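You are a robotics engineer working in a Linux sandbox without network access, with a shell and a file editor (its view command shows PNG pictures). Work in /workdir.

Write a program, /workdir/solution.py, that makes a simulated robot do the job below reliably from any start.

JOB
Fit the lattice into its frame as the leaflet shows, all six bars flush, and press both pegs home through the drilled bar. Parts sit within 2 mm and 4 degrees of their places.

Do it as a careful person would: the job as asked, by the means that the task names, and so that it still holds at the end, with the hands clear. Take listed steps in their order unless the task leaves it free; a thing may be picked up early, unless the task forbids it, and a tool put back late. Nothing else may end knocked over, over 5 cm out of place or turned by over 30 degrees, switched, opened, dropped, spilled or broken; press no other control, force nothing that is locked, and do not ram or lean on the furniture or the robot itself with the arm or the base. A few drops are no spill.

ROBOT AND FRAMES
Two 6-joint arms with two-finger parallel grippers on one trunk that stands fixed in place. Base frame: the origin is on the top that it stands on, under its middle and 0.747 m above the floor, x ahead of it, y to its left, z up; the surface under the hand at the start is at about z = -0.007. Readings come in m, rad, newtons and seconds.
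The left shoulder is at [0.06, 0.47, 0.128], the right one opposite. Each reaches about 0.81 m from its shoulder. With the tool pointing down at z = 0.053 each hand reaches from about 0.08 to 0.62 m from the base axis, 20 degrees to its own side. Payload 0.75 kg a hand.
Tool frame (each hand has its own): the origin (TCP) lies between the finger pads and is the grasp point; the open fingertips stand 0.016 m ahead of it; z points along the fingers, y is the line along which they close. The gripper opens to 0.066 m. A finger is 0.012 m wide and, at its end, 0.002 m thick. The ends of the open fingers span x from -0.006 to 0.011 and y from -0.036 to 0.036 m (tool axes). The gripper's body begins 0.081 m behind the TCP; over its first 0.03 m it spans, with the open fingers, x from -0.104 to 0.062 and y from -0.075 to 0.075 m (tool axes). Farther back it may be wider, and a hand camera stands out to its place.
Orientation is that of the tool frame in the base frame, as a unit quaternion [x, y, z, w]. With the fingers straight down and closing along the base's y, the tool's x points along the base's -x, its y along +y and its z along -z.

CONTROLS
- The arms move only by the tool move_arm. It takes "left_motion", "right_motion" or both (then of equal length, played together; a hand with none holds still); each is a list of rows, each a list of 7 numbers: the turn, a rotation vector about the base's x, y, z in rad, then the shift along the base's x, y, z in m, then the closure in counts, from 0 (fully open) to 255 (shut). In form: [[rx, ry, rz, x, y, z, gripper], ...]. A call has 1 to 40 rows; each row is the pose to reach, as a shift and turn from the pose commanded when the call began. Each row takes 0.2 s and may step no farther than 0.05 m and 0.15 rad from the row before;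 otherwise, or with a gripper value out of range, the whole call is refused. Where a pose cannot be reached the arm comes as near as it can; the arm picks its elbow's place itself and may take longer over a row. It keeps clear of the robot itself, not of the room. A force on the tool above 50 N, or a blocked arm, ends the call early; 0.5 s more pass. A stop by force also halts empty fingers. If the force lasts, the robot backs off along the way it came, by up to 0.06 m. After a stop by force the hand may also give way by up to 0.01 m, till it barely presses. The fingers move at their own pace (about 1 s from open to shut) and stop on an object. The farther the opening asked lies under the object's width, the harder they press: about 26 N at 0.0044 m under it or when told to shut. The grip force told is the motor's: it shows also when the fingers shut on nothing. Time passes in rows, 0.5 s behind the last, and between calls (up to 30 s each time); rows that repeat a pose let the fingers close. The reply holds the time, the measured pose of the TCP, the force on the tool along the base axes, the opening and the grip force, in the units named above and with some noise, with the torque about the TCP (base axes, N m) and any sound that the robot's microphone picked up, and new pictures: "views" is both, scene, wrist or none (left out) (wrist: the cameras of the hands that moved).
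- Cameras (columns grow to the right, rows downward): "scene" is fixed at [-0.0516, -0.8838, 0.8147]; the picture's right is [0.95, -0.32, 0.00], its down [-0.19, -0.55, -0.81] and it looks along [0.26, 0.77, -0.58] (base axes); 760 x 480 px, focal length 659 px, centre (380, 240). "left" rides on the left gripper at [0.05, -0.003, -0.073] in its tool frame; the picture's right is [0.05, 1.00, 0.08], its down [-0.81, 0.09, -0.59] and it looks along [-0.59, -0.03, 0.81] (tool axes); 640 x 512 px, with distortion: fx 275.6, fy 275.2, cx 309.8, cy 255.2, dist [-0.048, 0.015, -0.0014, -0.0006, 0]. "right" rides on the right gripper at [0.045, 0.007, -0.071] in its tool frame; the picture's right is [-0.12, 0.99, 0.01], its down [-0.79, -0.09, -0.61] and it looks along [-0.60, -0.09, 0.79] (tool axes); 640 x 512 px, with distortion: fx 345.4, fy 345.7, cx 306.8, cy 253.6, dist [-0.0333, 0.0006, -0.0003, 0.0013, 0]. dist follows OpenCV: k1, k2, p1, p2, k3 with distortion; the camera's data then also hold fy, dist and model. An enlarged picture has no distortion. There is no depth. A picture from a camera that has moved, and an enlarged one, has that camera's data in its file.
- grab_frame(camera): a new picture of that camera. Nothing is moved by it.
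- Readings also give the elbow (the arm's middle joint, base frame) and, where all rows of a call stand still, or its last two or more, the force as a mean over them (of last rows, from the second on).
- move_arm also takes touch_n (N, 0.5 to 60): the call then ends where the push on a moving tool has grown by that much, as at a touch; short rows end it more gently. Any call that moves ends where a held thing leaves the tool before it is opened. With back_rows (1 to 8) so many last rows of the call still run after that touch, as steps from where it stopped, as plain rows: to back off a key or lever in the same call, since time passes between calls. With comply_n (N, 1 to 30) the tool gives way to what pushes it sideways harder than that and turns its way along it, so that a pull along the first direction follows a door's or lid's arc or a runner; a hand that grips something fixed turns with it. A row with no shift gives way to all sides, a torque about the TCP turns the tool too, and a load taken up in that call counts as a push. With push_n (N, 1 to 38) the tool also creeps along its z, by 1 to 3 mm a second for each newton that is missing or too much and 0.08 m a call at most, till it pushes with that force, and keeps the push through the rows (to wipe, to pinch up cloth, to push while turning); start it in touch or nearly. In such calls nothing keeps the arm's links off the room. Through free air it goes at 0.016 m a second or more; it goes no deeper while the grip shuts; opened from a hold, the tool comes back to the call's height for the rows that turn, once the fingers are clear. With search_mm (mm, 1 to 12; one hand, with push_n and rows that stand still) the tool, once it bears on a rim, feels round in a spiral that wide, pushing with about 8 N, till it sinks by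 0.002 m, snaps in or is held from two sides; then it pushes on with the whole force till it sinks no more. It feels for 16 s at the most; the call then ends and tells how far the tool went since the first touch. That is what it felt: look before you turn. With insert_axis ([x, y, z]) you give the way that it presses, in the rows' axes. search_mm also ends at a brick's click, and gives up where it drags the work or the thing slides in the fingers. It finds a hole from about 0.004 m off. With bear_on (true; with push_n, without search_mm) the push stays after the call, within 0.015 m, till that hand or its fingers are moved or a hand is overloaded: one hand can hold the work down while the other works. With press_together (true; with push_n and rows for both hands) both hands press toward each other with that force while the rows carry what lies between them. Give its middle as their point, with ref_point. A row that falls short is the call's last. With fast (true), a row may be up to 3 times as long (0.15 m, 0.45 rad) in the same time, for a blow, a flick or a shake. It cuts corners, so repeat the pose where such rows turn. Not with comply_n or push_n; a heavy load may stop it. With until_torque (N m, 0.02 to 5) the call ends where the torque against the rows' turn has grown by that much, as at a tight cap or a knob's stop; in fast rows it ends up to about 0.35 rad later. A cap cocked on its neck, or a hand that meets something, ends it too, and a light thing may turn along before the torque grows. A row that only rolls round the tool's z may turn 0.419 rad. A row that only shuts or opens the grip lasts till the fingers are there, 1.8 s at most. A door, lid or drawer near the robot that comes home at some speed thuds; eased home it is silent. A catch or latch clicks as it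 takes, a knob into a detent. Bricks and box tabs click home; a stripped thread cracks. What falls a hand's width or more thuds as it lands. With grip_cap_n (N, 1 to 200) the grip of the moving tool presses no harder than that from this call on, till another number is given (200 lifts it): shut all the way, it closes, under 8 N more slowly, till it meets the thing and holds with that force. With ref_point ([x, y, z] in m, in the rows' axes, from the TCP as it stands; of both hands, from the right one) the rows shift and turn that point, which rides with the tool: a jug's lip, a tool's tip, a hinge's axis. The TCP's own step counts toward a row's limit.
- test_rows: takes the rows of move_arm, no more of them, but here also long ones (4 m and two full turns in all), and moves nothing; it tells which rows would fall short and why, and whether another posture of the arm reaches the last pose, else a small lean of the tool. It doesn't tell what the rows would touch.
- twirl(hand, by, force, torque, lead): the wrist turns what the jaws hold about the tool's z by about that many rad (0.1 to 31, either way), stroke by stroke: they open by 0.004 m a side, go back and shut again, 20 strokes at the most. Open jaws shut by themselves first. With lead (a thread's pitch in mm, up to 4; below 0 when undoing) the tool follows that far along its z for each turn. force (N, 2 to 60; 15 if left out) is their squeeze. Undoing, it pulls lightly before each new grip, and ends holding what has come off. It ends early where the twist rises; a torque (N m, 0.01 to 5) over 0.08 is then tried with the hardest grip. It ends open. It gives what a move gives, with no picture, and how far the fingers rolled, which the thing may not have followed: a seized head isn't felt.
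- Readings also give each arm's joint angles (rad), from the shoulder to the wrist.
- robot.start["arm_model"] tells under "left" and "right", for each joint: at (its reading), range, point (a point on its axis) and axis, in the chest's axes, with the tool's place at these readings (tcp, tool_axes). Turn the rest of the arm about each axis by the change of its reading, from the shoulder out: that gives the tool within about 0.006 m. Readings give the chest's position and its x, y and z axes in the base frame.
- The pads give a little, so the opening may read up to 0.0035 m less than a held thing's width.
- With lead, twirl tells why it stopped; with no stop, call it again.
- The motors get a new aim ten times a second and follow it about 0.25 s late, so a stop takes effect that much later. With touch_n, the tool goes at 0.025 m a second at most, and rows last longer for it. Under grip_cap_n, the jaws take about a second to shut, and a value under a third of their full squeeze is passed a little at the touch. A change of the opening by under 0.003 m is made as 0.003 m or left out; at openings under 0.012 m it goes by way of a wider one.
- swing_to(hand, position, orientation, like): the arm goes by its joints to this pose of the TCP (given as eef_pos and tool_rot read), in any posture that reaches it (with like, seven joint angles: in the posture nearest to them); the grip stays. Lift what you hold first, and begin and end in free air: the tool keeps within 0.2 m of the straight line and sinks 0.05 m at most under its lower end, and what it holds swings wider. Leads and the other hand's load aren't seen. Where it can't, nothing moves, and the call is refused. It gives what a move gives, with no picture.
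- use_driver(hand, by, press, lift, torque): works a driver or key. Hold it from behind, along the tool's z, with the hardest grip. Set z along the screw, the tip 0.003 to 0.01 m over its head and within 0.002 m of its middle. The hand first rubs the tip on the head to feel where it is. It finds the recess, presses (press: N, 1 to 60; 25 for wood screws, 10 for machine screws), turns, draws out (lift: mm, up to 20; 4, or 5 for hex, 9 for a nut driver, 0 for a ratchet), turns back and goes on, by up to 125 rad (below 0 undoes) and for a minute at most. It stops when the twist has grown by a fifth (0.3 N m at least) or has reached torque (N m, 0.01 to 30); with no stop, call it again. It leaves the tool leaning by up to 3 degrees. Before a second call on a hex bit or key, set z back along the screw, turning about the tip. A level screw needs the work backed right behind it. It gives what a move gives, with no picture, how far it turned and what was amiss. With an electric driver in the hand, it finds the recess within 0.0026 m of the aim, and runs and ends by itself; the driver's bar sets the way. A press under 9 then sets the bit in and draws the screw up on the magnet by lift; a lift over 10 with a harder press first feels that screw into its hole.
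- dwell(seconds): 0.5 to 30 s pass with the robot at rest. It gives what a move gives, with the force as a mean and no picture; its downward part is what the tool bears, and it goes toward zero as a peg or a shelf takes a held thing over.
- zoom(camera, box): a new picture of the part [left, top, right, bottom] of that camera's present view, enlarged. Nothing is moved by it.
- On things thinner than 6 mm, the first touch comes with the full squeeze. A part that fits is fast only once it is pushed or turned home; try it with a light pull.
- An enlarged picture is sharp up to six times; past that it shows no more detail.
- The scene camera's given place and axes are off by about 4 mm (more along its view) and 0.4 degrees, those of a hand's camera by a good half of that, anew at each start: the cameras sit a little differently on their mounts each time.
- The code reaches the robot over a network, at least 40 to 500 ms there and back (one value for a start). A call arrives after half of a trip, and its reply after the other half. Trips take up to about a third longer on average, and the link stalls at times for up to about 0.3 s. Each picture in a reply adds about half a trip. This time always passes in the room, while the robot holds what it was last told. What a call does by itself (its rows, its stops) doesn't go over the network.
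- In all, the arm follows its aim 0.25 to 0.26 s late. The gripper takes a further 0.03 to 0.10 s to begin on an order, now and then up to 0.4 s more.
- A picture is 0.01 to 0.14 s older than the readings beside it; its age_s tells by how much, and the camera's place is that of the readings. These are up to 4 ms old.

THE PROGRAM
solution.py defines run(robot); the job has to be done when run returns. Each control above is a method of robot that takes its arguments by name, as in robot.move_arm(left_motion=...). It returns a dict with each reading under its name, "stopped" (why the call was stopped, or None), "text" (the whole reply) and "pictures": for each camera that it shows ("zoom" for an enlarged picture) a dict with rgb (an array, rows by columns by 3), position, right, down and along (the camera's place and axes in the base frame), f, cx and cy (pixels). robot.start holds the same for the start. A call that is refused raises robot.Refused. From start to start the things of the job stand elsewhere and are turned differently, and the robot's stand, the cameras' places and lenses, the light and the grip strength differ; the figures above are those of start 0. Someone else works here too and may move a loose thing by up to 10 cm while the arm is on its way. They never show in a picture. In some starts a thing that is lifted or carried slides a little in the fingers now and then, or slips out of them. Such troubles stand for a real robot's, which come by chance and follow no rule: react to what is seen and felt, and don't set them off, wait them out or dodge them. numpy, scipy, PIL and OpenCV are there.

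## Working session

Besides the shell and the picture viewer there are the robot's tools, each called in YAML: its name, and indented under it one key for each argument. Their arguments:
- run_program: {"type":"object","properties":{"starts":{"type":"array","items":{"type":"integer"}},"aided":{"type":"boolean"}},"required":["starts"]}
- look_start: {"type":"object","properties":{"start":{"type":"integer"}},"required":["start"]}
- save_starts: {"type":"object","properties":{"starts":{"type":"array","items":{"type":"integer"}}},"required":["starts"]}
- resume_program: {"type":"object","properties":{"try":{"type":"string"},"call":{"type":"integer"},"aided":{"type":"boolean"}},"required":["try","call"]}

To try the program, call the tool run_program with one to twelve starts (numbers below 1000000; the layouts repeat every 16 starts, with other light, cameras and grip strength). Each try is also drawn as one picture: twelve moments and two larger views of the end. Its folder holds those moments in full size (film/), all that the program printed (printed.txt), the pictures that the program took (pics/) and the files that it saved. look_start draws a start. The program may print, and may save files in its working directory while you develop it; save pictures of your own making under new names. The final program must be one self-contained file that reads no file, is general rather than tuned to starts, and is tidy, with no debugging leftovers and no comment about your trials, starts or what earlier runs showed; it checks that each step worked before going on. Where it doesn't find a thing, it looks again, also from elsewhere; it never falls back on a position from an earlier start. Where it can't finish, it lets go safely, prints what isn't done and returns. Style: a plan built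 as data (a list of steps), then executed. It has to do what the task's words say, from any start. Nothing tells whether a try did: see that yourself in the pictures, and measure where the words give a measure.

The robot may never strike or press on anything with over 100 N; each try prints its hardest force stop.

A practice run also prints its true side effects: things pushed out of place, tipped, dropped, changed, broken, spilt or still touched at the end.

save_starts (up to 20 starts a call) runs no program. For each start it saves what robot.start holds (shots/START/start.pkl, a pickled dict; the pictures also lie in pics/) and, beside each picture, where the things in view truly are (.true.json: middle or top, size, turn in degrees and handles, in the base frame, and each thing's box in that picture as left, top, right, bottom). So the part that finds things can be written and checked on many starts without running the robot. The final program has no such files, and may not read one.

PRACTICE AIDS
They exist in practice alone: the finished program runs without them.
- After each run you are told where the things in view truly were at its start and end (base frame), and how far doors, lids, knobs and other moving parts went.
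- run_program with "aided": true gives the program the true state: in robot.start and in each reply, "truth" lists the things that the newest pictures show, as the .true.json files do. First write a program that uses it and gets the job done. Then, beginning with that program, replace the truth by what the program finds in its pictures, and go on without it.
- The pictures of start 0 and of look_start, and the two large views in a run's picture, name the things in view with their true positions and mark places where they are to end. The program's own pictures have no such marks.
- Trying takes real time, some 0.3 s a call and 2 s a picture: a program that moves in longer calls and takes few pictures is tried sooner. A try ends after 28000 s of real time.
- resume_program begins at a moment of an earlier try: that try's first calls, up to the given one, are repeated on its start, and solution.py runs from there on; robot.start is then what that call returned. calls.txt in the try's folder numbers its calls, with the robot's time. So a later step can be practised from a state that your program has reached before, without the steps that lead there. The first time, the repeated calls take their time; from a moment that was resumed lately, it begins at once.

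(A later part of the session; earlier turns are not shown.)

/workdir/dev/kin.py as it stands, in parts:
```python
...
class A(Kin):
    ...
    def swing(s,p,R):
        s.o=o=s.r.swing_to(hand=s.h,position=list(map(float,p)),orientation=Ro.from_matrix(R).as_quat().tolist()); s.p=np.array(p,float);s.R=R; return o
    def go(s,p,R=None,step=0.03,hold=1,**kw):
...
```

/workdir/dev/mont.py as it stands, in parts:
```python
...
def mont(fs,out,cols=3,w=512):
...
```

View /workdir/v/a.png

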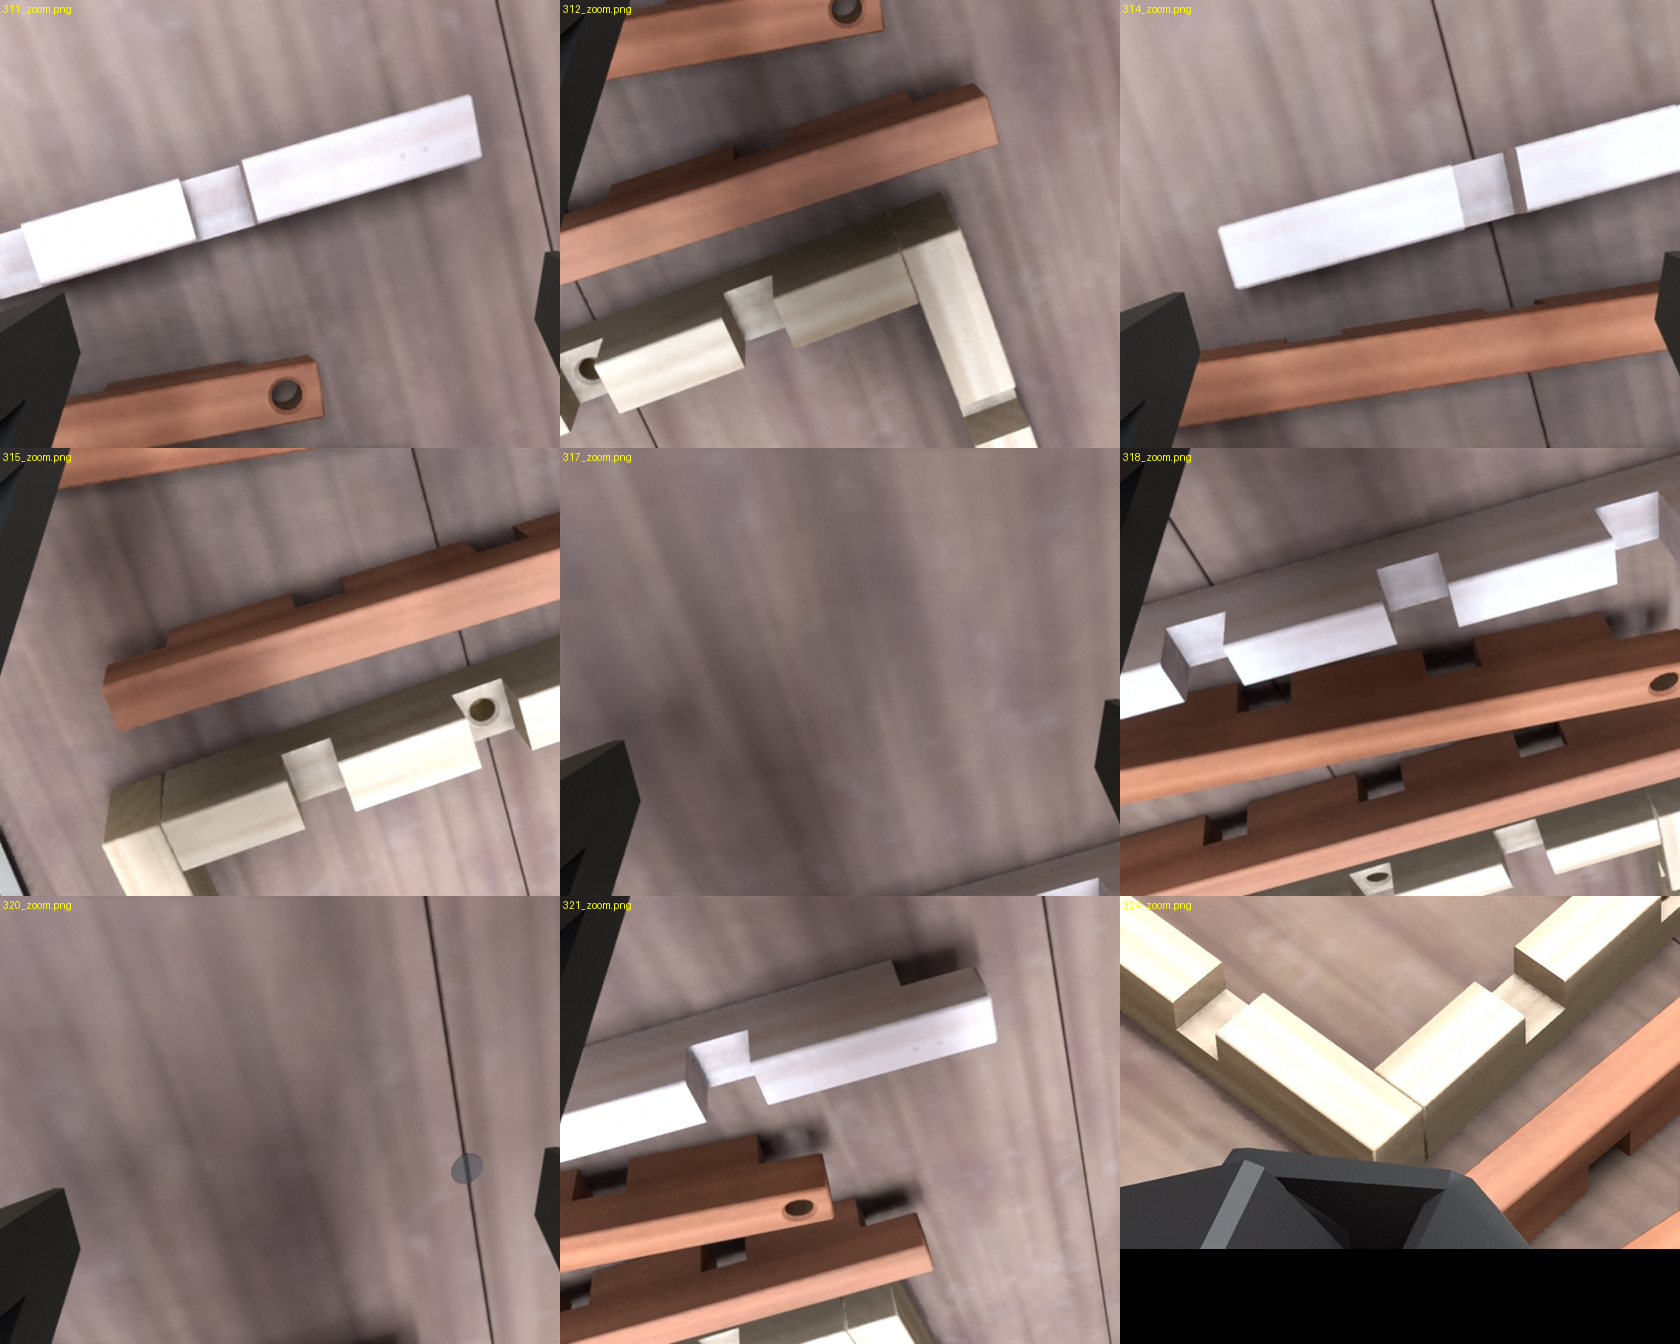

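```bash
cd /workdir; cat > dev/vis.py <<'EOF'
import itertools
import cv2
import numpy as np
from scipy.spatial.transform import Rotation

def turn(v): return cv2.Rodrigues(np.asarray(v, float))[0]
def turn_of(R): return Rotation.from_matrix(R).as_rotvec()
def pose(R=np.eye(3), p=(0, 0, 0)):
    T = np.eye(4); T[:3, :3], T[:3, 3] = R, p
    return T
def flat(x, y, z, yaw=0.0): return pose(turn([0, 0, yaw]), [x, y, z])
def inv(T): return pose(T[:3, :3].T, -T[:3, :3].T @ T[:3, 3])
def apply(T, P): return np.asarray(P) @ T[:3, :3].T + T[:3, 3]
def nudged(T, d): return pose(turn(d[3:6]) @ T[:3, :3], T[:3, 3] + d[:3])
def gap(A, B): return np.r_[A[:3, 3] - B[:3, 3], turn_of(A[:3, :3] @ B[:3, :3].T)]
def unit(v): return v / (np.linalg.norm(v, axis=-1, keepdims=True) + 1e-12)

class Shape:
    """A box with box-shaped cuts, as points along its edges."""
    def __init__(self, half, cuts, spacing=0.003, counts=None):
        half = np.array(half)
        cuts = np.clip(np.array(cuts, float).reshape(-1, 2, 3), -half, half)
        self.half = half
        ticks = [np.unique(np.r_[-half[a], half[a], cuts[:, :, a].ravel()].round(10)) for a in range(3)]
        mids = np.stack(np.meshgrid(*[(t[1:] + t[:-1]) / 2 for t in ticks], indexing='ij'), -1)
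        solid = np.ones(mids.shape[:3], bool)
        for lo, hi in cuts:
            solid &= ~((mids > lo) & (mids < hi)).all(-1)
        self.boxes = np.array([[[ticks[a][c[a] + e] for a in range(3)] for e in (0, 1)] for c in np.argwhere(solid)])
        solid = np.pad(solid, 1)
        rows, eye, self.counts = [], np.eye(3), []
        for a, b, c in ((0, 1, 2), (1, 2, 0), (2, 0, 1)):
            cells = solid.transpose(a, b, c)
            for i, j, k in itertools.product(range(len(ticks[a]) - 1), range(len(ticks[b])), range(len(ticks[c]))):
                around = cells[i + 1, j:j + 2, k:k + 2]
                if around.sum() != 1: continue
                sb, sc = 1 - 2 * np.argwhere(around)[0]
                lo, hi = ticks[a][i:i + 2]
                n = max(1, round((hi - lo) / spacing)) if counts is None else counts[len(self.counts)]
                self.counts.append(n)
                for s in lo + (np.arange(n) + 0.5) * (hi - lo) / n:
                    rows.append([s * eye[a] + ticks[b][j] * eye[b] + ticks[c][k] * eye[c], eye[a], sb * eye[b], sc * eye[c]])
        self.points, self.along, self.face1, self.face2 = np.array(rows).transpose(1, 0, 2)
        self.spacing = spacing

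def hidden(boxes, eye, points, slack=0.0003):
    """Which points have one of the boxes between them and the eye."""
    ray = eye - points
    length = np.linalg.norm(ray, axis=1, keepdims=True)
    scale = length / np.where(np.abs(ray) < 1e-9, 1e-9, ray)
    near, far = np.full((len(points), len(boxes)), slack), np.repeat(length, len(boxes), 1)
    for a in range(3):
        t0, t1 = [(boxes[None, :, e, a] - points[:, a, None]) * scale[:, a, None] for e in (0, 1)]
        near, far = np.maximum(near, np.minimum(t0, t1)), np.minimum(far, np.maximum(t0, t1))
    return (far > near).any(1)

G0 = dict(W=0.0637, H=0.0975, F=0.0763, P=0.212, N=0.068, D=0.0487, lap=0.097, NB=0.068, NP=0.068, DB=0.0487, DL=0.0487, DP=0.0487, bev=0.0)
def make(kind, L, G=G0, counts=None, spacing=0.003):
    g = {k: v * L for k, v in G.items()}
    h = g['H'] / 2; xs = (-g['P'], 0, g['P'])
    if kind == 'frame':
        i = L / 2 - g['F']; n = g['N'] / 2
        cuts = [[(-i, -i, -1), (i, i, 1)]] + [[(x - n, -1, h - g['D']), (x + n, 1, 1)] for x in xs] + [[(-1, x - n, h - g['D']), (1, x + n, 1)] for x in xs]
        S = Shape([L / 2, L / 2, h], cuts, spacing, counts)
    else:
        e = L / 2 - g['lap']
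        cuts = [[(e, -1, -1), (1, 1, g['DL'] - h+1e-7)], [(-1, -1, -1), (-e, 1, g['DL'] - h+1e-7)]]
        if kind == 'pale': cuts += [[(x - g['NP'] / 2, -1, h - g['DP']), (x + g['NP'] / 2, 1, 1)] for x in xs]
        else: cuts += [[(x - g['NB'] / 2, -1, -1), (x + g['NB'] / 2, 1, g['DB'] - h)] for x in xs]
        S = Shape([L / 2, g['W'] / 2, h], cuts, spacing, counts)
    return S

class View:
    def __init__(self, pic):
        self.rgb = np.asarray(pic['rgb'])[..., :3].astype(np.float32)
        self.read = pose(Rotation.from_matrix(np.column_stack([pic['right'], pic['down'], pic['along']])).as_matrix(), pic['position'])
        self.pose = self.read.copy()
        self.focal = np.array([pic['f'], pic.get('fy', pic['f'])])
        self.centre = np.array([pic['cx'], pic['cy']]) - 0.5
        self.dist = np.asarray(pic.get('dist', np.zeros(5)), float)
        self.size = np.array(self.rgb.shape[1::-1])
    def project(self, P):
        c = apply(inv(self.pose), P)
        depth = np.maximum(c[..., 2], 1e-3)
        x, y = c[..., 0] / depth, c[..., 1] / depth
        k1, k2, p1, p2, k3 = self.dist
        r = np.minimum(x * x + y * y, 3.0)
        k = 1 + r * (k1 + r * (k2 + r * k3))
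        uv = np.stack([x * k + 2 * p1 * x * y + p2 * (r + 2 * x * x), y * k + p1 * (r + 2 * y * y) + 2 * p2 * x * y], -1)
        return uv * self.focal + self.centre
    def inside(self, uv, margin=2):
        return ((uv > margin) & (uv < self.size - 1 - margin)).all(-1)
    def sample(self, uv, img=None):
        img = self.rgb if img is None else img
        m = uv.reshape(len(uv), -1, 2).astype(np.float32)
        return cv2.remap(img, m, None, cv2.INTER_LINEAR, borderMode=cv2.BORDER_REPLICATE).reshape(uv.shape[:-1] + img.shape[2:])

def visible(shape, T, view, others=()):
    eye = apply(inv(T), view.pose[:3, 3])
    ray = unit(eye - shape.points)
    f1, f2 = (ray * shape.face1).sum(1), (ray * shape.face2).sum(1)
    P = apply(T, shape.points)
    idx = np.flatnonzero((np.maximum(f1, f2) > 0.05) & view.inside(view.project(P)))
    idx = idx[~hidden(shape.boxes, eye, shape.points[idx])]
    for s, S in others:
        idx = idx[~hidden(s.boxes, apply(inv(S), view.pose[:3, 3]), apply(inv(S), P[idx]))]
    return idx

def edge_normals(shape, T, view, idx):
    P = apply(T, shape.points[idx])
    uv = view.project(P)
    t = view.project(P + shape.spacing * 0.3 * shape.along[idx] @ T[:3, :3].T) - uv
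    n = unit(t[:, ::-1] * [1, -1])
    return P, uv, t, n

def edge_hits(view, uv, t, n, reach, keep=3, floor=2.5):
    step = 0.5 if reach < 8 else 1.0
    s = np.arange(-np.ceil(reach) - 2, np.ceil(reach) + 2.01, step)
    grid = uv[:, None, None] + s[:, None, None] * n[:, None, None] + np.linspace(-1, 1, 5)[:, None] * t[:, None, None]
    prof = view.sample(grid).mean(2)
    x = np.arange(-round(2 / step), round(2 / step) + 1) * step
    k = x * np.exp(-x * x / (2 * 0.7 ** 2)); k /= (k * x).sum()
    g = cv2.filter2D(prof, -1, k[None].astype(np.float32), borderType=cv2.BORDER_REPLICATE)
    m = np.sqrt((g * g).mean(2) + 2 * g.var(2))
    a, b, c = m[:, :-2], m[:, 1:-1], m[:, 2:]
    peak = np.where((b > a) & (b >= c) & (b > floor) & (np.abs(s[1:-1]) <= reach), b, 0)
    off = s[1:-1] + step * 0.5 * (a - c) / np.minimum(a - 2 * b + c, -1e-6)
    best = np.argsort(-peak, 1)[:, :keep]
    w = np.take_along_axis(peak, best, 1)
    return np.where(w > 0, np.take_along_axis(off, best, 1), 0), w

def fit(shape, T, views, spread, reaches=(0.006, 0.003, 0.0015, 0.001), others=(), prior=None):
    prior = T if prior is None else prior
    hold = np.diag(1 / np.asarray(spread, float) ** 2)
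    for reach in reaches:
        data = []
        for v in views:
            idx = visible(shape, T, v, others)
            if len(idx) < 3: continue
            P, uv, t, n = edge_normals(shape, T, v, idx)
            grad = np.stack([((v.project(P + 1e-5 * e) - uv) * n).sum(1) / 1e-5 for e in np.eye(3)], 1)
            px = np.linalg.norm(grad, axis=1)
            R = np.maximum(reach * px, 1.8)
            off, w = edge_hits(v, uv, t, n, np.percentile(R, 80))
            data.append((np.c_[grad, np.cross(P - T[:3, 3], grad)], off, w, R, px, idx, uv, n))
        if not data: return T, None, 0, data
        J, off, w, R, px = [np.concatenate(x) for x in list(zip(*data))[:5]]
        trust = w / (w + 6)
        d = np.zeros(6); d0 = gap(prior, T)
        for frac in (0.6, 0.5, 0.4, 0.3, 0.3, 0.3):
            sig = frac * R
            like = trust * np.exp(-0.5 * ((off - (J @ d)[:, None]) / sig[:, None]) ** 2)
            k = like.argmax(1)[:, None]
            o, l = np.take_along_axis(off, k, 1)[:, 0], np.take_along_axis(like, k, 1)[:, 0]
            wt = l / sig ** 2 / 4
            info = J.T @ (J * wt[:, None]) + hold
            d = np.linalg.solve(info, J.T @ (wt * o) + hold @ d0)
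        T = nudged(T, d)
    res = o - J @ d
    good = (l > 0.1)
    return T, np.linalg.inv(info), good.mean(), dict(data=data, o=o, l=l, rms=np.sqrt((res[good] ** 2).mean()) if good.any() else 9)

def slide(shape, T, view, reach, yaws=(0,), others=()):
    """Coarse: best shift in the picture and turn about z."""
    lum = cv2.GaussianBlur(np.log(view.rgb + 12), (0, 0), 1.5)
    gx, gy = cv2.Sobel(lum, -1, 1, 0), cv2.Sobel(lum, -1, 0, 1)
    depth = apply(inv(view.pose), T[:3, 3])[2]
    r = int(reach * view.focal[0] / depth)
    maps = [np.pad(np.tanh(np.linalg.norm(gx * np.cos(a) + gy * np.sin(a), axis=2) / 1.5), r) for a in np.arange(8) * np.pi / 8]
    best = (-1,)
    for y in yaws:
        S = nudged(T, np.array([0, 0, 0, 0, 0, y]))
        idx = visible(shape, S, view, others)[::2]
        if not len(idx): continue
        P, uv, t, n = edge_normals(shape, S, view, idx)
        b = np.round(np.arctan2(n[:, 1], n[:, 0]) / np.pi * 8).astype(int) % 8
        acc = sum(maps[k][v:v + 2 * r + 1, u:u + 2 * r + 1] for k, (u, v) in zip(b, uv.round().astype(int))) / len(idx)
        j = np.unravel_index(acc.argmax(), acc.shape)
        if acc[j] > best[0]:
            best = (acc[j], nudged(S, np.r_[view.pose[:3, :2] @ ((np.array(j[::-1]) - r) * depth / view.focal), 0, 0, 0]))
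    return best
EOF
cat > dev/util.py <<'EOF'
import glob, json, pickle, os
from PIL import Image
import numpy as np, cv2
np.set_printoptions(precision=2, suppress=True, linewidth=220)
def loadpic(f):
    p = json.load(open(f[:-4] + '.json')); p['rgb'] = np.array(Image.open(f).convert('RGB')); p['file']=f
    return p
def loadrun(run):
    L = pickle.load(open(run + '/log.pkl', 'rb'))
    files = {c: sorted(glob.glob(f'{run}/pics/*_{c}.png'), key=lambda f:int(os.path.basename(f).split('_')[0])) for c in ('left', 'right', 'scene', 'zoom')}
    for n, kw, o in L:
        for c, p in o.get('pictures', {}).items():
            p['file'] = files[c].pop(0) if files[c] else None
    return L
def withrgb(p): return dict(p, rgb=np.array(Image.open(p['file']).convert('RGB')))
def dots(img, uv, col=(0, 255, 0), k=2):
    for u in uv: cv2.circle(img, tuple(int(x) for x in (((u + 0.5) * k - 0.5) * 16).round()), 16, col, -1, cv2.LINE_AA, 4)
    return img
def big(view, k=2): return cv2.resize(view.rgb.clip(0, 255).astype(np.uint8), None, fx=k, fy=k, interpolation=cv2.INTER_CUBIC)
EOF
cat > dev/an3.py <<'EOF'
import sys,time
from vis import *; from util import *; from mont import mont
run=sys.argv[1]
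L=loadrun(run)
F=make('frame',0.248); T0=flat(0.317,0.042,0.007,np.radians(-82))
ims=[];out=[]
for n,kw,o in L[1:]:
    for c,p in o.get('pictures',{}).items():
        v=View(withrgb(p)); t=time.time()
        if c=='zoom' and kw['camera']!='scene': T=last
        else:
            s=slide(F,T0,v,0.035,np.radians([-4,-2,0,2,4]))
            if s[0]<0: continue
            T=s[1]
        T,cov,sup,d=fit(F,T,[v],[.02]*3+[.06]*3,(0.008,0.006,0.004,0.003,0.002,0.001,0.001))
        last=T
        if cov is None: continue
        v.pose=T0@inv(T)@v.pose
        e=gap(v.pose,v.read)
        print(p['file'][-13:],'sup %.2f rms %.2f n %d'%(sup,d['rms'],len(d['o'])),e[:3]*1e3,np.degrees(e[3:]),np.sqrt(np.diag(cov))*1e3,'%.2f'%(time.time()-t))
        out.append((p,v.pose,sup,c,kw,o))
        ims.append(dots(big(v),v.project(apply(T0,F.points[visible(F,T0,v)]))))
pickle.dump(out,open(run+'/poses.pkl','wb'))
mont([ims[i] for i in (2,8,20,30)],'v/a.png',2,800)
EOF
python3 dev/an3.py runs/005_start7
```

```text
/270_left.png sup 0.68 rms 0.34 n 1123 [ 1.54 -1.27 -8.21] [ 0.86 -1.06 -0.71] [0.06 0.07 0.08 1.38 1.21 0.51] 0.22
/272_left.png sup 0.40 rms 0.50 n 1182 [-1.41  2.54 -1.27] [-0.85 -0.76 -1.78] [0.15 0.09 0.17 1.91 3.06 0.74] 0.20
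/273_left.png sup 0.48 rms 0.57 n 1182 [16.26 -6.85 -0.33] [ 1.4   2.51 -0.35] [0.11 0.09 0.17 2.09 2.51 0.74] 0.18
/274_left.png sup 0.38 rms 0.57 n 1137 [  2.21 -12.85   7.71] [ 3.92 -1.49 -0.46] [0.08 0.14 0.2  2.17 1.6  0.82] 0.18
/275_left.png sup 0.68 rms 0.36 n 1044 [ 3.98 -2.17 -6.27] [ 0.71 -1.18 -0.93] [0.06 0.07 0.12 1.56 1.15 0.64] 0.19
/276_left.png sup 0.45 rms 0.47 n 1053 [ 8.17 -4.79 -0.62] [ 1.27  0.75 -0.98] [0.1  0.08 0.2  1.84 1.77 0.84] 0.20
/277_left.png sup 0.74 rms 0.33 n 1153 [ 3.45 -4.52 -6.01] [ 1.04 -1.09 -1.09] [0.07 0.08 0.13 1.06 1.38 0.63] 0.19
/278_left.png sup 0.75 rms 0.33 n 1168 [ 4.25 -4.04 -5.59] [ 0.93 -1.07 -0.95] [0.07 0.07 0.14 1.06 1.74 0.62] 0.19
/280_left.png sup 0.69 rms 0.33 n 1164 [ 0.65 -3.16 -6.19] [ 0.65 -1.23 -0.53] [0.08 0.06 0.1  1.41 1.69 0.53] 0.19
/281_left.png sup 0.75 rms 0.36 n 1202 [ 0.95 -5.48 -5.5 ] [ 1.16 -1.11 -0.93] [0.07 0.07 0.11 0.92 1.38 0.63] 0.19
/282_left.png sup 0.73 rms 0.33 n 1103 [-0.34 -5.37 -5.38] [ 1.04 -1.15 -0.8 ] [0.07 0.06 0.11 1.05 1.35 0.55] 0.19
/283_left.png sup 0.72 rms 0.31 n 1090 [ 1.51 -3.78 -5.38] [ 0.67 -1.23 -0.74] [0.08 0.06 0.11 1.19 1.61 0.54] 0.18
/284_left.png sup 0.70 rms 0.37 n 1166 [ 0.59 -6.19 -4.08] [ 1.03 -1.11 -1.13] [0.07 0.07 0.1  0.77 1.23 0.64] 0.20
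/285_left.png sup 0.72 rms 0.33 n 1169 [ 0.68 -6.33 -4.17] [ 1.09 -1.11 -1.04] [0.07 0.08 0.12 0.89 1.38 0.64] 0.20
/286_left.png sup 0.72 rms 0.33 n 1089 [-1.34 -4.62 -4.21] [ 0.84 -1.21 -0.64] [0.06 0.06 0.16 1.46 1.76 0.58] 0.18
/288_left.png sup 0.74 rms 0.32 n 1075 [-0.66 -5.01 -4.2 ] [ 0.84 -1.25 -0.85] [0.06 0.05 0.16 1.59 1.45 0.57] 0.19
290_right.png sup 0.66 rms 0.41 n 1062 [ 0.45 -1.21  0.64] [1.71 2.02 0.41] [0.07 0.09 0.13 1.96 1.26 0.74] 0.18
291_right.png sup 0.70 rms 0.37 n 1176 [ 1.23 -4.76  6.71] [3.87 1.31 1.88] [0.07 0.09 0.12 1.93 1.75 0.58] 0.19
292_right.png sup 0.65 rms 0.36 n 1204 [-0.04 -2.04 -1.23] [1.32 2.81 1.62] [0.07 0.09 0.12 1.68 1.04 0.62] 0.19
294_right.png sup 0.74 rms 0.37 n 1083 [ 1.37 -2.57  2.92] [ 3.41  1.03 -0.39] [0.07 0.06 0.11 1.22 1.38 0.53] 0.18
295_right.png sup 0.62 rms 0.38 n 1204 [-0.17 -2.79 -2.29] [1.34 2.85 1.32] [0.07 0.08 0.12 1.67 0.99 0.67] 0.21
296_right.png sup 0.70 rms 0.38 n 1048 [ 1.35 -2.55  1.52] [ 3.27  1.35 -0.07] [0.07 0.07 0.12 1.36 1.36 0.66] 0.18
297_right.png sup 0.64 rms 0.37 n 1081 [-0.63 -0.95  0.1 ] [ 2.24  1.51 -0.04] [0.06 0.1  0.2  1.6  1.28 0.7 ] 0.18
298_right.png sup 0.63 rms 0.39 n 1135 [ 2.27 -4.47 -0.14] [2.72 2.41 1.98] [0.07 0.08 0.16 2.27 1.8  0.63] 0.19
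299_right.png sup 0.62 rms 0.41 n 1099 [ 1.55 -3.37 -1.45] [2.71 2.32 1.37] [0.08 0.06 0.16 1.83 1.8  0.64] 0.18
300_right.png sup 0.67 rms 0.38 n 1145 [-0.08 -0.88  0.22] [ 2.73  0.68 -0.65] [0.07 0.14 0.18 1.1  1.31 0.74] 0.18
301_right.png sup 0.72 rms 0.38 n 1053 [ 2.27 -4.5  -1.65] [3.49 1.88 1.45] [0.09 0.06 0.12 1.13 1.7  0.59] 0.17
303_right.png sup 0.66 rms 0.39 n 1061 [ 0.64 -1.94 -1.22] [ 3.27  1.09 -0.31] [0.08 0.08 0.1  0.82 1.28 0.71] 0.18
304_right.png sup 0.46 rms 0.52 n 1081 [-2.42 23.56 16.02] [-4.26  1.86  1.22] [0.09 0.09 0.23 2.67 2.5  0.89] 0.17
305_right.png sup 0.69 rms 0.39 n 1067 [ 0.81 -1.94 -2.09] [ 2.75  1.13 -0.25] [0.09 0.08 0.09 0.95 1.43 0.68] 0.17
306_right.png sup 0.44 rms 0.47 n 968 [3.85 6.34 6.13] [-0.59  2.16  1.38] [0.12 0.12 0.24 2.59 2.83 1.07] 0.17
307_right.png sup 0.75 rms 0.38 n 1022 [ 1.   -2.37 -1.19] [ 3.13  0.62 -0.53] [0.09 0.09 0.09 0.87 1.28 0.74] 0.17
309_right.png sup 0.57 rms 0.24 n 456 [-3.2  -2.38 -2.53] [ 1.9   2.86 -0.41] [0.17 0.23 0.54 4.3  3.7  1.86] 0.13
/312_zoom.png sup 0.83 rms 0.65 n 229 [-3.32 -1.54 -1.87] [ 1.64  2.85 -0.45] [0.38 0.3  0.88 6.72 6.17 3.72] 0.02
313_right.png sup 0.43 rms 0.33 n 657 [-1.09 -3.76 -1.68] [2.27 2.37 0.28] [0.16 0.23 0.5  4.84 2.42 1.83] 0.14
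/315_zoom.png sup 0.86 rms 0.66 n 214 [ 2.5  -3.05 -0.82] [2.   3.02 0.74] [0.57 0.56 1.2  7.42 8.19 5.74] 0.02
316_right.png sup 0.62 rms 0.41 n 648 [0.4  1.11 6.75] [ 1.06  0.84 -0.34] [0.14 0.4  0.26 2.22 1.19 1.58] 0.14
/318_zoom.png sup 0.76 rms 0.71 n 233 [ -7.8  -16.45  24.87] [-0.12 -1.78 -1.64] [ 0.56  1.11  1.57 12.27  3.2   4.51] 0.02
319_right.png sup 0.54 rms 0.48 n 503 [-12.35   7.61   3.58] [ 0.6   0.15 -2.42] [0.24 0.64 0.44 3.36 1.86 2.36] 0.14
/321_zoom.png sup 0.78 rms 0.63 n 105 [-21.22   0.11  17.08] [-1.32 -2.3  -3.11] [ 1.16  1.98  3.6  23.88 10.17  7.88] 0.01
/323_zoom.png sup 0.74 rms 0.42 n 1155 [ 1.5  -2.26  4.4 ] [-0.28 -0.01 -0.32] [0.19 0.26 0.34 0.75 0.69 0.5 ] 0.21
/324_zoom.png sup 0.73 rms 0.72 n 265 [ 12.07 -11.25  11.67] [ 0.01  0.74 -0.05] [1.5  1.8  3.21 6.2  6.41 3.27] 0.18
/325_zoom.png sup 0.82 rms 0.79 n 210 [-22.08  98.18  68.13] [-6.23  0.4  -3.22] [ 1.53  3.79  4.36 10.84  8.33  5.98] 0.15
/326_zoom.png sup 0.84 rms 1.26 n 249 [-14.9  -59.6   19.68] [ 1.2  -0.46 -0.02] [0.92 2.02 2.48 4.19 4.47 2.27] 0.16
/327_zoom.png sup 0.79 rms 0.98 n 213 [104.01  -6.51  51.02] [-1.4   5.31  2.61] [ 3.27  2.89  4.58  8.05 11.99  7.05] 0.15
/328_zoom.png sup 0.77 rms 0.80 n 215 [116.21  -8.64  47.7 ] [-1.49  4.51  3.51] [ 1.58  3.67  3.93  7.76 11.04  9.24] 0.16
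/329_zoom.png sup 0.80 rms 1.35 n 246 [-48.47 -34.3   12.36] [ 0.7  -1.56 -0.63] [1.68 1.68 2.61 4.13 4.8  2.34] 0.15
/330_zoom.png sup 0.79 rms 0.67 n 235 [-35.99 101.88  52.65] [-5.01 -0.02 -3.95] [2.66 2.48 3.63 9.73 7.33 8.11] 0.17
/331_zoom.png sup 0.80 rms 0.80 n 249 [-29.4    7.66  15.96] [-1.16 -1.04 -1.05] [2.19 2.46 2.91 4.75 5.98 4.51] 0.17
```

View /workdir/v/a.png

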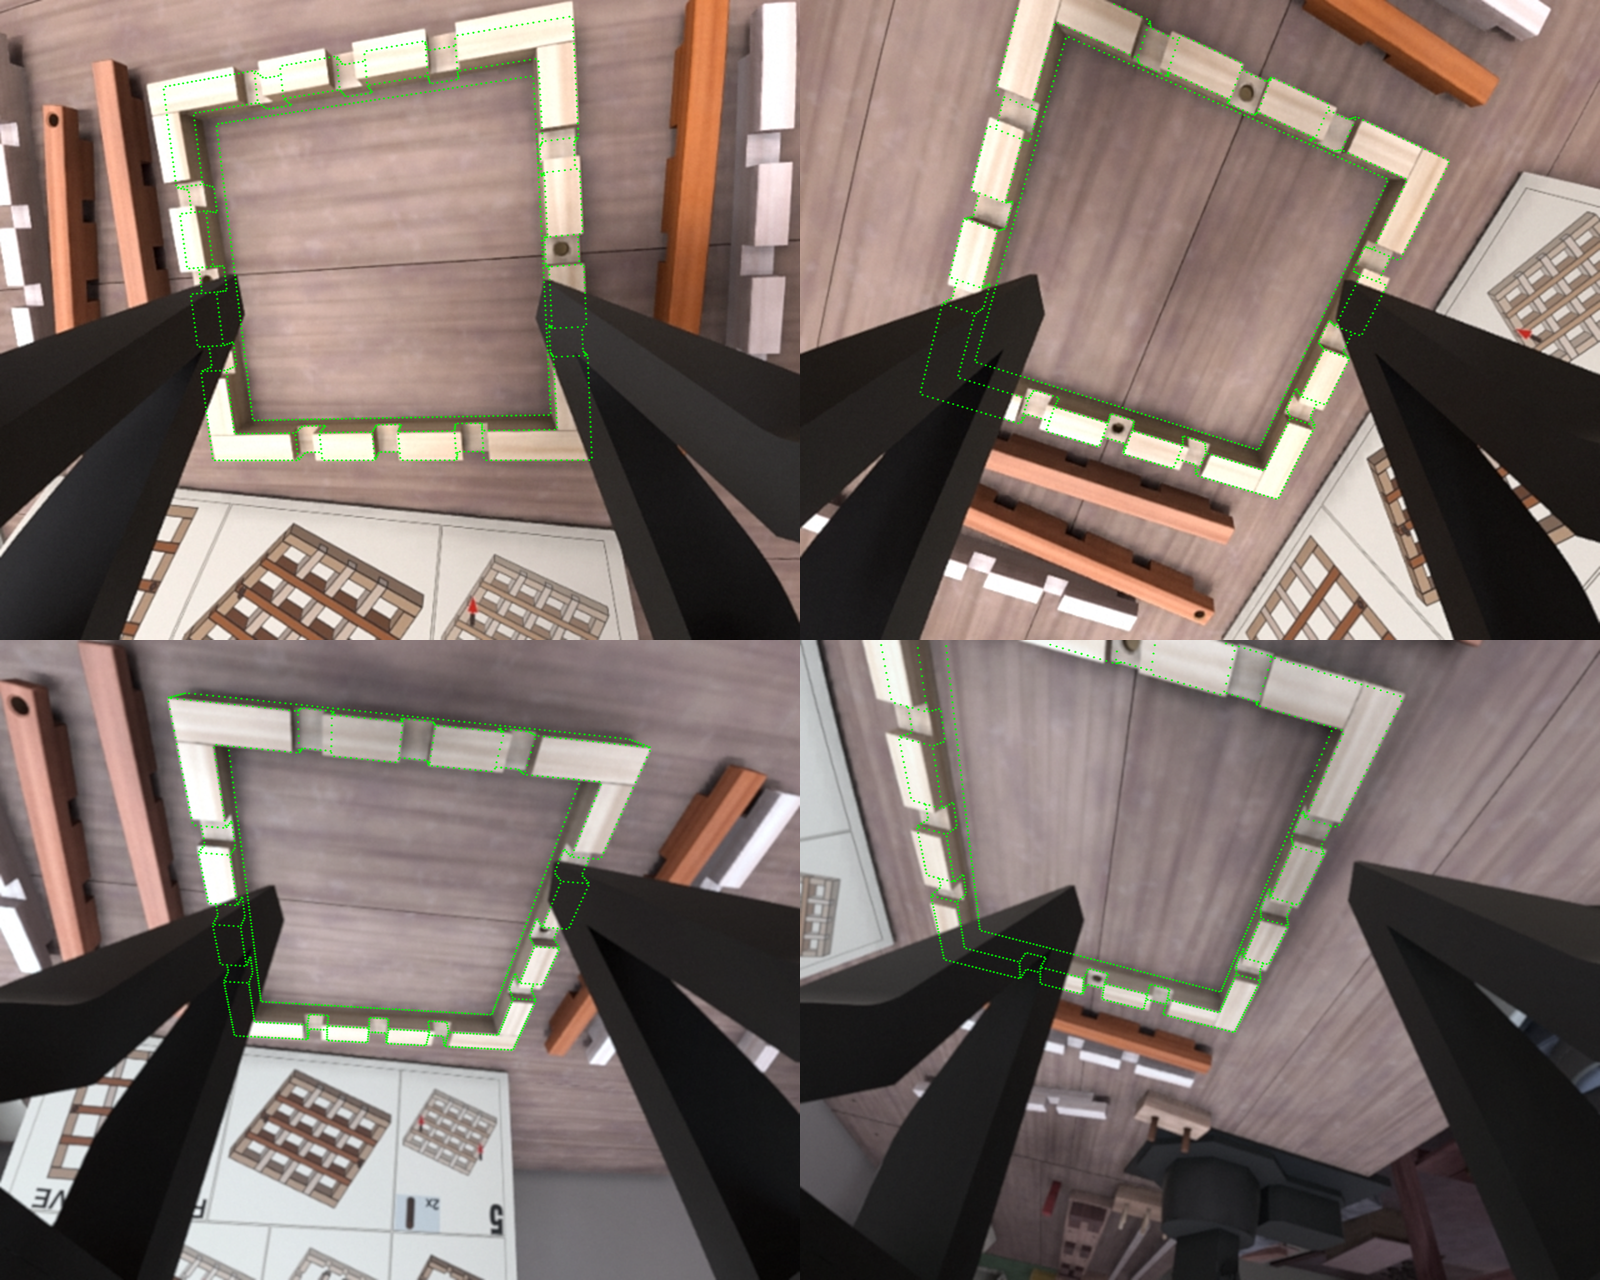

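```bash
cd /workdir; python3 - <<'EOF'
s=open('dev/vis.py').read()
a=s.index('def visible(')
s=s[:a].replace("        S = Shape([L / 2, g['W'] / 2, h], cuts, spacing, counts)\n","        S = Shape([L / 2, g['W'] / 2, h], cuts, spacing, counts)\n    S.brown = kind in ('brown', 'drilled'); S.kind = kind\n").replace("P=0.212","P=0.206").replace("        self.size = np.array(self.rgb.shape[1::-1])\n","""        self.size = np.array(self.rgb.shape[1::-1])
        soft = cv2.GaussianBlur(self.rgb, (0, 0), 1.0)
        top = soft.max(2)
        black = (top < 0.36 * np.percentile(top, 75)) & (top - soft.min(2) < 8 + 0.25 * top)
        black = cv2.morphologyEx(black.astype(np.uint8), cv2.MORPH_OPEN, np.ones((7, 7)))
        self.black = black.astype(np.float32)
""")+'''
LIGHT = np.array([0.3, 0.35, 0.35]); RED = np.array([1.0, -0.4, -0.6])

def visible(shape, T, view, others=()):
    eye = apply(inv(T), view.pose[:3, 3])
    ray = unit(eye - shape.points)
    f1, f2 = (ray * shape.face1).sum(1), (ray * shape.face2).sum(1)
    P = apply(T, shape.points)
    ok = (np.maximum(f1, f2) > 0.12) & view.inside(view.project(P))
    if shape.kind == 'frame': ok &= shape.points[:, 2] > -shape.half[2] + 1e-4
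    idx = np.flatnonzero(ok)
    idx = idx[~hidden(shape.boxes, eye, shape.points[idx])]
    for s, S in others:
        idx = idx[~hidden(s.boxes, apply(inv(S), view.pose[:3, 3]), apply(inv(S), P[idx]))]
    return idx

def edge_normals(shape, T, view, idx):
    """n points into the better seen face (the upper one where that is seen)."""
    P = apply(T, shape.points[idx])
    uv = view.project(P)
    along, a, b = [x[idx] @ T[:3, :3].T for x in (shape.along, shape.face1, shape.face2)]
    ray = unit(view.pose[:3, 3] - P)
    fa, fb = (ray * a).sum(1), (ray * b).sum(1)
    swap = (fb + 2 * (b[:, 2] > 0.7) * (fb > 0) > fa + 2 * (a[:, 2] > 0.7) * (fa > 0))[:, None]
    main, other = np.where(swap, b, a), np.where(swap, a, b)
    t = view.project(P + shape.spacing * 0.3 * along) - uv
    n = unit(t[:, ::-1] * [1, -1])
    n *= np.sign(((view.project(P - 0.001 * other) - uv) * n).sum(1) + 1e-9)[:, None]
    up, crease = main[:, 2] > 0.7, np.minimum(fa, fb)
    if shape.brown:
        cue = np.outer(up & (crease > 0.1), LIGHT) + np.outer(crease < 0.1, RED)
    else:
        cue = np.outer(up, LIGHT)
    return P, uv, t, n, cue

def edge_hits(view, uv, t, n, cue, reach, keep=3, floor=2.5):
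    step = 0.5 if reach < 8 else 1.0
    s = np.arange(-np.ceil(reach) - 2, np.ceil(reach) + 2.01, step)
    grid = uv[:, None, None] + s[:, None, None] * n[:, None, None] + np.linspace(-1, 1, 5)[:, None] * t[:, None, None]
    prof = view.sample(grid).mean(2)
    x = np.arange(-round(2 / step), round(2 / step) + 1) * step
    k = x * np.exp(-x * x / (2 * 0.7 ** 2)); k /= (k * x).sum()
    g = cv2.filter2D(prof, -1, k[None].astype(np.float32), borderType=cv2.BORDER_REPLICATE)
    m = np.sqrt((g * g).mean(2) + 2 * g.var(2))
    ok = ((g / (prof + 12) * cue[:, None]).sum(2) >= 0) & (view.sample(grid[:, :, 2] + 2 * n[:, None], view.black) < 0.5)
    a, b, c = m[:, :-2], m[:, 1:-1], m[:, 2:]
    peak = np.where((b > a) & (b >= c) & (b > floor) & (np.abs(s[1:-1]) <= reach) & ok[:, 1:-1], b, 0)
    off = s[1:-1] + step * 0.5 * (a - c) / np.minimum(a - 2 * b + c, -1e-6)
    best = np.argsort(-peak, 1)[:, :keep]
    w = np.take_along_axis(peak, best, 1)
    w = w * (w > 0.25 * w[:, :1])
    return np.where(w > 0, np.take_along_axis(off, best, 1), 0), w

def fit(shape, T, views, spread, reaches=(0.006, 0.003, 0.0015, 0.001), others=(), prior=None):
    prior = T if prior is None else prior
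    hold = np.diag(1 / np.asarray(spread, float) ** 2)
    for reach in reaches:
        data = []
        for v in views:
            idx = visible(shape, T, v, others)
            if len(idx) < 3: continue
            P, uv, t, n, cue = edge_normals(shape, T, v, idx)
            grad = np.stack([((v.project(P + 1e-5 * e) - uv) * n).sum(1) / 1e-5 for e in np.eye(3)], 1)
            px = np.linalg.norm(grad, axis=1)
            R = np.maximum(reach * px, 1.8)
            off, w = edge_hits(v, uv, t, n, cue, np.percentile(R, 80))
            data.append((np.c_[grad, np.cross(P - T[:3, 3], grad)], off, w, R, v.sample((uv + 2 * n)[:, None], v.black)[:, 0] < 0.5, idx, uv, n))
        if not data: return T, None, 0, data
        J, off, w, R, clear = [np.concatenate(x) for x in list(zip(*data))[:5]]
        trust = w / (w + 6)
        d = np.zeros(6); d0 = gap(prior, T)
        for frac in (0.6, 0.5, 0.4, 0.3, 0.3, 0.3):
            sig = frac * R
            like = trust * np.exp(-0.5 * ((off - (J @ d)[:, None]) / sig[:, None]) ** 2)
            k = like.argmax(1)[:, None]
            o, l = np.take_along_axis(off, k, 1)[:, 0], np.take_along_axis(like, k, 1)[:, 0]
            wt = l / sig ** 2 / 4
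            info = J.T @ (J * wt[:, None]) + hold
            d = np.linalg.solve(info, J.T @ (wt * o) + hold @ d0)
        T = nudged(T, d)
    res = o - J @ d
    good = (l > 0.1)
    return T, np.linalg.inv(info), good.sum() / max((clear | good).sum(), 1), dict(data=data, o=o, l=l, rms=np.sqrt((res[good] ** 2).mean()) if good.any() else 9)

def slide(shape, T, view, reach, yaws=(0,), others=()):
    """Coarse: best shift in the picture and turn about z."""
    log = cv2.GaussianBlur(np.log(view.rgb + 12), (0, 0), 2.0)
    free = 1 - cv2.dilate(view.black, np.ones((9, 9)))
    f = (log @ (RED if shape.brown else LIGHT)).astype(np.float32)
    gx, gy = cv2.Sobel(f, -1, 1, 0) * free, cv2.Sobel(f, -1, 0, 1) * free
    depth = apply(inv(view.pose), T[:3, 3])[2]
    r = int(reach * view.focal[0] / depth)
    maps = [np.pad(np.tanh((gx * np.cos(a) + gy * np.sin(a)) / 0.8), r) for a in np.arange(16) * np.pi / 8]
    best = (-1,)
    for y in yaws:
        S = nudged(T, np.array([0, 0, 0, 0, 0, y]))
        idx = visible(shape, S, view, others)[::2]
        if not len(idx): continue
        P, uv, t, n, cue = edge_normals(shape, S, view, idx)
        use = cue[:, 0] == (RED if shape.brown else LIGHT)[0]
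        b = np.round(np.arctan2(n[:, 1], n[:, 0]) / np.pi * 8).astype(int) % 16
        if not use.any(): continue
        acc = sum(maps[k][v:v + 2 * r + 1, u:u + 2 * r + 1] for k, (u, v) in zip(b[use], uv[use].round().astype(int))) / use.sum()
        j = np.unravel_index(acc.argmax(), acc.shape)
        if acc[j] > best[0]:
            best = (acc[j], nudged(S, np.r_[view.pose[:3, :2] @ ((np.array(j[::-1]) - r) * depth / view.focal), 0, 0, 0]))
    return best
'''
open('dev/vis.py','w').write(s)
EOF
for r in 7 23 39; do python3 dev/an3.py runs/005_start$r | grep -v zoom | cut -c1-85 | sed -n '1~2p' | head -16; echo; done
cat > dev/cal1.py <<'EOF'
from vis import *; from util import *
import sys
from scipy.optimize import least_squares
G=dict(G0); T0=flat(0.317,0.042,0.007,np.radians(-82))
def calib(kind,items,names,G,reaches=(0.002,0.0012,0.0008,0.0006),spread=[.02]*3+[.06]*3,L=0.248):
    for reach in reaches:
        S=make(kind,L,G); Ss=[make(kind,L,dict(G,**{k:G[k]+1e-5}),S.counts) for k in names]
        H=np.eye(len(names))*1e2; b=np.zeros(len(names)); rm=[]
        for it in items:
            v,T=it[:2]
            T,cov,sup,d=fit(S,T,[v],spread,(reach,reach,reach),prior=it[2] if len(it)>2 else None); it[1]=T
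            if cov is None: continue
            J,off,w,R,cl,idx,uv,n=d['data'][0]
            K=np.stack([((s.points[idx]-S.points[idx])@T[:3,:3].T*J[:,:3]).sum(1)/1e-5 for s in Ss],1)
            wt=d['l']/0.25; A=J.T@(J*wt[:,None])+np.diag(1/np.array(spread)**2); B=J.T@(K*wt[:,None])
            H+=K.T@(K*wt[:,None])-B.T@np.linalg.solve(A,B); b+=K.T@(wt*d['o'])-B.T@np.linalg.solve(A,J.T@(wt*d['o'])); rm.append((d['rms'],sup))
        x=np.linalg.solve(H,b)
        for k,dx in zip(names,x): G[k]+=dx
    print(kind,len(items),np.mean(rm,0),{k:round(float(G[k]*L*1e3),2) for k in names})
    return G
if __name__=='__main__':
  for r in (7,23,39):
    O=pickle.load(open(f'runs/005_start{r}/poses.pkl','rb'))
    for cam in ('left','right','zoom'):
        items=[]
        for p,P,sup,c,kw,o in O:
            if c==cam and sup>0.7:
                v=View(withrgb(p)); v.pose=P; items.append([v,T0])
        calib('frame',items,['F','P','N','D'],dict(G))
EOF
python3 dev/cal1.py
```

```text
/270_left.png sup 0.74 rms 0.31 n 813 [ 1.37 -1.15 -8.13] [ 0.84 -1.1  -0.71] [0.07 0
/273_left.png sup 0.78 rms 0.29 n 857 [ 0.39 -3.36 -8.61] [ 1.01 -1.01 -0.85] [0.08 0
/275_left.png sup 0.73 rms 0.33 n 805 [ 3.8  -2.05 -6.3 ] [ 0.68 -1.22 -0.93] [0.06 0
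/277_left.png sup 0.76 rms 0.32 n 849 [ 3.43 -4.49 -5.9 ] [ 1.04 -1.1  -1.08] [0.07 0
/280_left.png sup 0.73 rms 0.29 n 848 [ 0.63 -3.26 -6.06] [ 0.68 -1.24 -0.54] [0.08 0
/282_left.png sup 0.76 rms 0.31 n 854 [-0.37 -5.4  -5.26] [ 1.04 -1.17 -0.81] [0.07 0
/284_left.png sup 0.76 rms 0.34 n 861 [ 0.72 -6.11 -4.07] [ 1.01 -1.09 -1.14] [0.08 0
/286_left.png sup 0.77 rms 0.31 n 841 [-1.46 -4.51 -4.15] [ 0.81 -1.24 -0.64] [0.07 0
290_right.png sup 0.75 rms 0.35 n 820 [ 0.05 -1.91  0.27] [1.84 1.92 0.43] [0.07 0.1 
292_right.png sup 0.73 rms 0.28 n 852 [-0.13 -2.5  -1.16] [1.4  2.78 1.64] [0.07 0.1 
295_right.png sup 0.74 rms 0.29 n 866 [-0.36 -3.02 -2.39] [1.38 2.79 1.33] [0.07 0.09
297_right.png sup 0.75 rms 0.33 n 823 [-0.85 -1.    0.07] [ 2.26  1.46 -0.05] [0.06 0
299_right.png sup 0.71 rms 0.33 n 815 [ 1.48 -3.48 -1.39] [2.73 2.3  1.37] [0.09 0.06
301_right.png sup 0.76 rms 0.33 n 812 [ 1.85 -4.57 -1.49] [3.5  1.81 1.43] [0.1  0.06
304_right.png sup 0.77 rms 0.34 n 845 [ 0.48 -2.41 -4.78] [1.36 2.68 1.14] [0.07 0.06
306_right.png sup 0.71 rms 0.30 n 726 [ 0.12 -2.46 -4.84] [1.8  2.12 0.64] [0.1  0.09

/270_left.png sup 0.72 rms 0.30 n 830 [-0.39 -1.44 -0.95] [ 0.42 -1.05 -0.39] [0.08 0
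/273_left.png sup 0.77 rms 0.29 n 870 [-0.26 -0.99 -1.6 ] [ 0.62 -0.81 -0.59] [0.09 0
/275_left.png sup 0.73 rms 0.28 n 820 [ 1.46  0.04 -0.17] [ 0.09 -0.93 -0.74] [0.06 0
/277_left.png sup 0.74 rms 0.28 n 853 [ 2.21 -0.07 -0.89] [ 0.57 -0.6  -0.93] [0.08 0
/279_left.png sup 0.77 rms 0.30 n 852 [ 0.37 -1.2   0.58] [ 0.38 -0.85 -0.24] [0.1  0
/282_left.png sup 0.77 rms 0.27 n 854 [ 1.24 -1.88  0.12] [ 0.9  -0.65 -0.59] [0.09 0
/284_left.png sup 0.76 rms 0.32 n 874 [ 2.44 -1.84  0.7 ] [ 0.94 -0.53 -1.04] [0.09 0
/286_left.png sup 0.79 rms 0.29 n 843 [ 1.51 -2.32  1.37] [ 0.85 -0.77 -0.41] [0.08 0
290_right.png sup 0.75 rms 0.28 n 830 [-1.05 -4.19  1.31] [1.77 1.88 0.08] [0.07 0.09
292_right.png sup 0.73 rms 0.29 n 856 [-0.35 -5.39  0.57] [1.46 2.71 1.4 ] [0.07 0.09
294_right.png sup 0.75 rms 0.31 n 870 [ 0.33 -5.33 -0.28] [1.51 2.81 1.04] [0.08 0.09
296_right.png sup 0.78 rms 0.27 n 829 [ 0.57 -3.69  0.51] [ 2.43  1.61 -0.35] [0.07 0
299_right.png sup 0.74 rms 0.29 n 815 [ 3.81 -5.31 -0.59] [2.82 2.53 1.04] [0.08 0.06
301_right.png sup 0.75 rms 0.30 n 804 [ 4.55 -5.13 -1.23] [3.49 2.13 0.99] [0.09 0.07
303_right.png sup 0.78 rms 0.29 n 831 [ 2.71 -2.29 -3.49] [1.34 3.04 0.86] [0.07 0.06
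305_right.png sup 0.75 rms 0.31 n 741 [ 2.12 -2.09 -3.26] [1.73 2.5  0.37] [0.09 0.08

/268_left.png sup 0.74 rms 0.30 n 854 [-1.84  0.86 -0.96] [ 0.51 -0.97 -0.8 ] [0.07 0
/271_left.png sup 0.77 rms 0.27 n 855 [-0.92  1.67 -2.26] [ 0.74 -0.95 -1.02] [0.09 0
/273_left.png sup 0.71 rms 0.30 n 813 [ 1.54  2.52 -0.43] [ 0.47 -0.99 -1.09] [0.06 0
/275_left.png sup 0.76 rms 0.33 n 857 [ 3.11  2.05 -1.73] [ 0.92 -0.82 -1.24] [0.08 0
/278_left.png sup 0.73 rms 0.28 n 872 [2.37 0.47 0.98] [ 0.63 -0.93 -0.62] [0.1  0.07
/280_left.png sup 0.75 rms 0.31 n 854 [ 3.42 -0.68 -0.15] [ 1.03 -0.93 -0.96] [0.08 0
/282_left.png sup 0.76 rms 0.34 n 858 [ 5.25 -1.56  0.39] [ 1.09 -0.9  -1.37] [0.08 0
/284_left.png sup 0.78 rms 0.31 n 845 [ 3.76 -2.79  1.5 ] [ 0.93 -1.06 -0.76] [0.07 0
288_right.png sup 0.76 rms 0.28 n 856 [-0.94 -5.79  5.96] [1.69 1.95 0.7 ] [0.09 0.11
290_right.png sup 0.73 rms 0.26 n 852 [-0.13 -4.92  5.33] [1.26 2.83 1.9 ] [0.09 0.11
293_right.png sup 0.76 rms 0.29 n 869 [ 0.23 -4.83  4.87] [1.21 2.83 1.53] [0.09 0.11
295_right.png sup 0.79 rms 0.28 n 845 [ 0.92 -4.65  5.22] [2.19 1.42 0.18] [0.08 0.13
297_right.png sup 0.76 rms 0.28 n 856 [ 4.41 -5.22  4.26] [2.65 2.34 1.65] [0.1  0.06
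300_right.png sup 0.77 rms 0.27 n 854 [ 6.16 -5.56  3.39] [3.4  1.79 1.78] [0.11 0.06
302_right.png sup 0.77 rms 0.29 n 850 [ 1.73 -2.22  1.61] [1.24 2.64 1.37] [0.09 0.07
304_right.png sup 0.73 rms 0.27 n 841 [ 1.13 -2.6   1.06] [1.73 2.04 0.88] [0.1  0.07

frame 16 [0.27 0.77] {'F': 18.93, 'P': 51.68, 'N': 16.07, 'D': 11.94}
frame 20 [0.29 0.76] {'F': 19.01, 'P': 51.93, 'N': 16.02, 'D': 11.97}
frame 6 [0.33 0.78] {'F': 18.82, 'P': 52.99, 'N': 16.03, 'D': 11.86}
frame 16 [0.25 0.77] {'F': 18.82, 'P': 51.91, 'N': 16.11, 'D': 11.95}
frame 19 [0.27 0.76] {'F': 18.87, 'P': 51.89, 'N': 16.1, 'D': 11.96}
frame 4 [0.44 0.73] {'F': 18.83, 'P': 52.84, 'N': 16.49, 'D': 11.77}
frame 16 [0.26 0.76] {'F': 18.97, 'P': 51.6, 'N': 16.01, 'D': 12.0}
frame 18 [0.25 0.77] {'F': 18.88, 'P': 52.05, 'N': 16.08, 'D': 12.03}
frame 6 [0.33 0.76] {'F': 18.78, 'P': 52.51, 'N': 16.32, 'D': 11.69}
```

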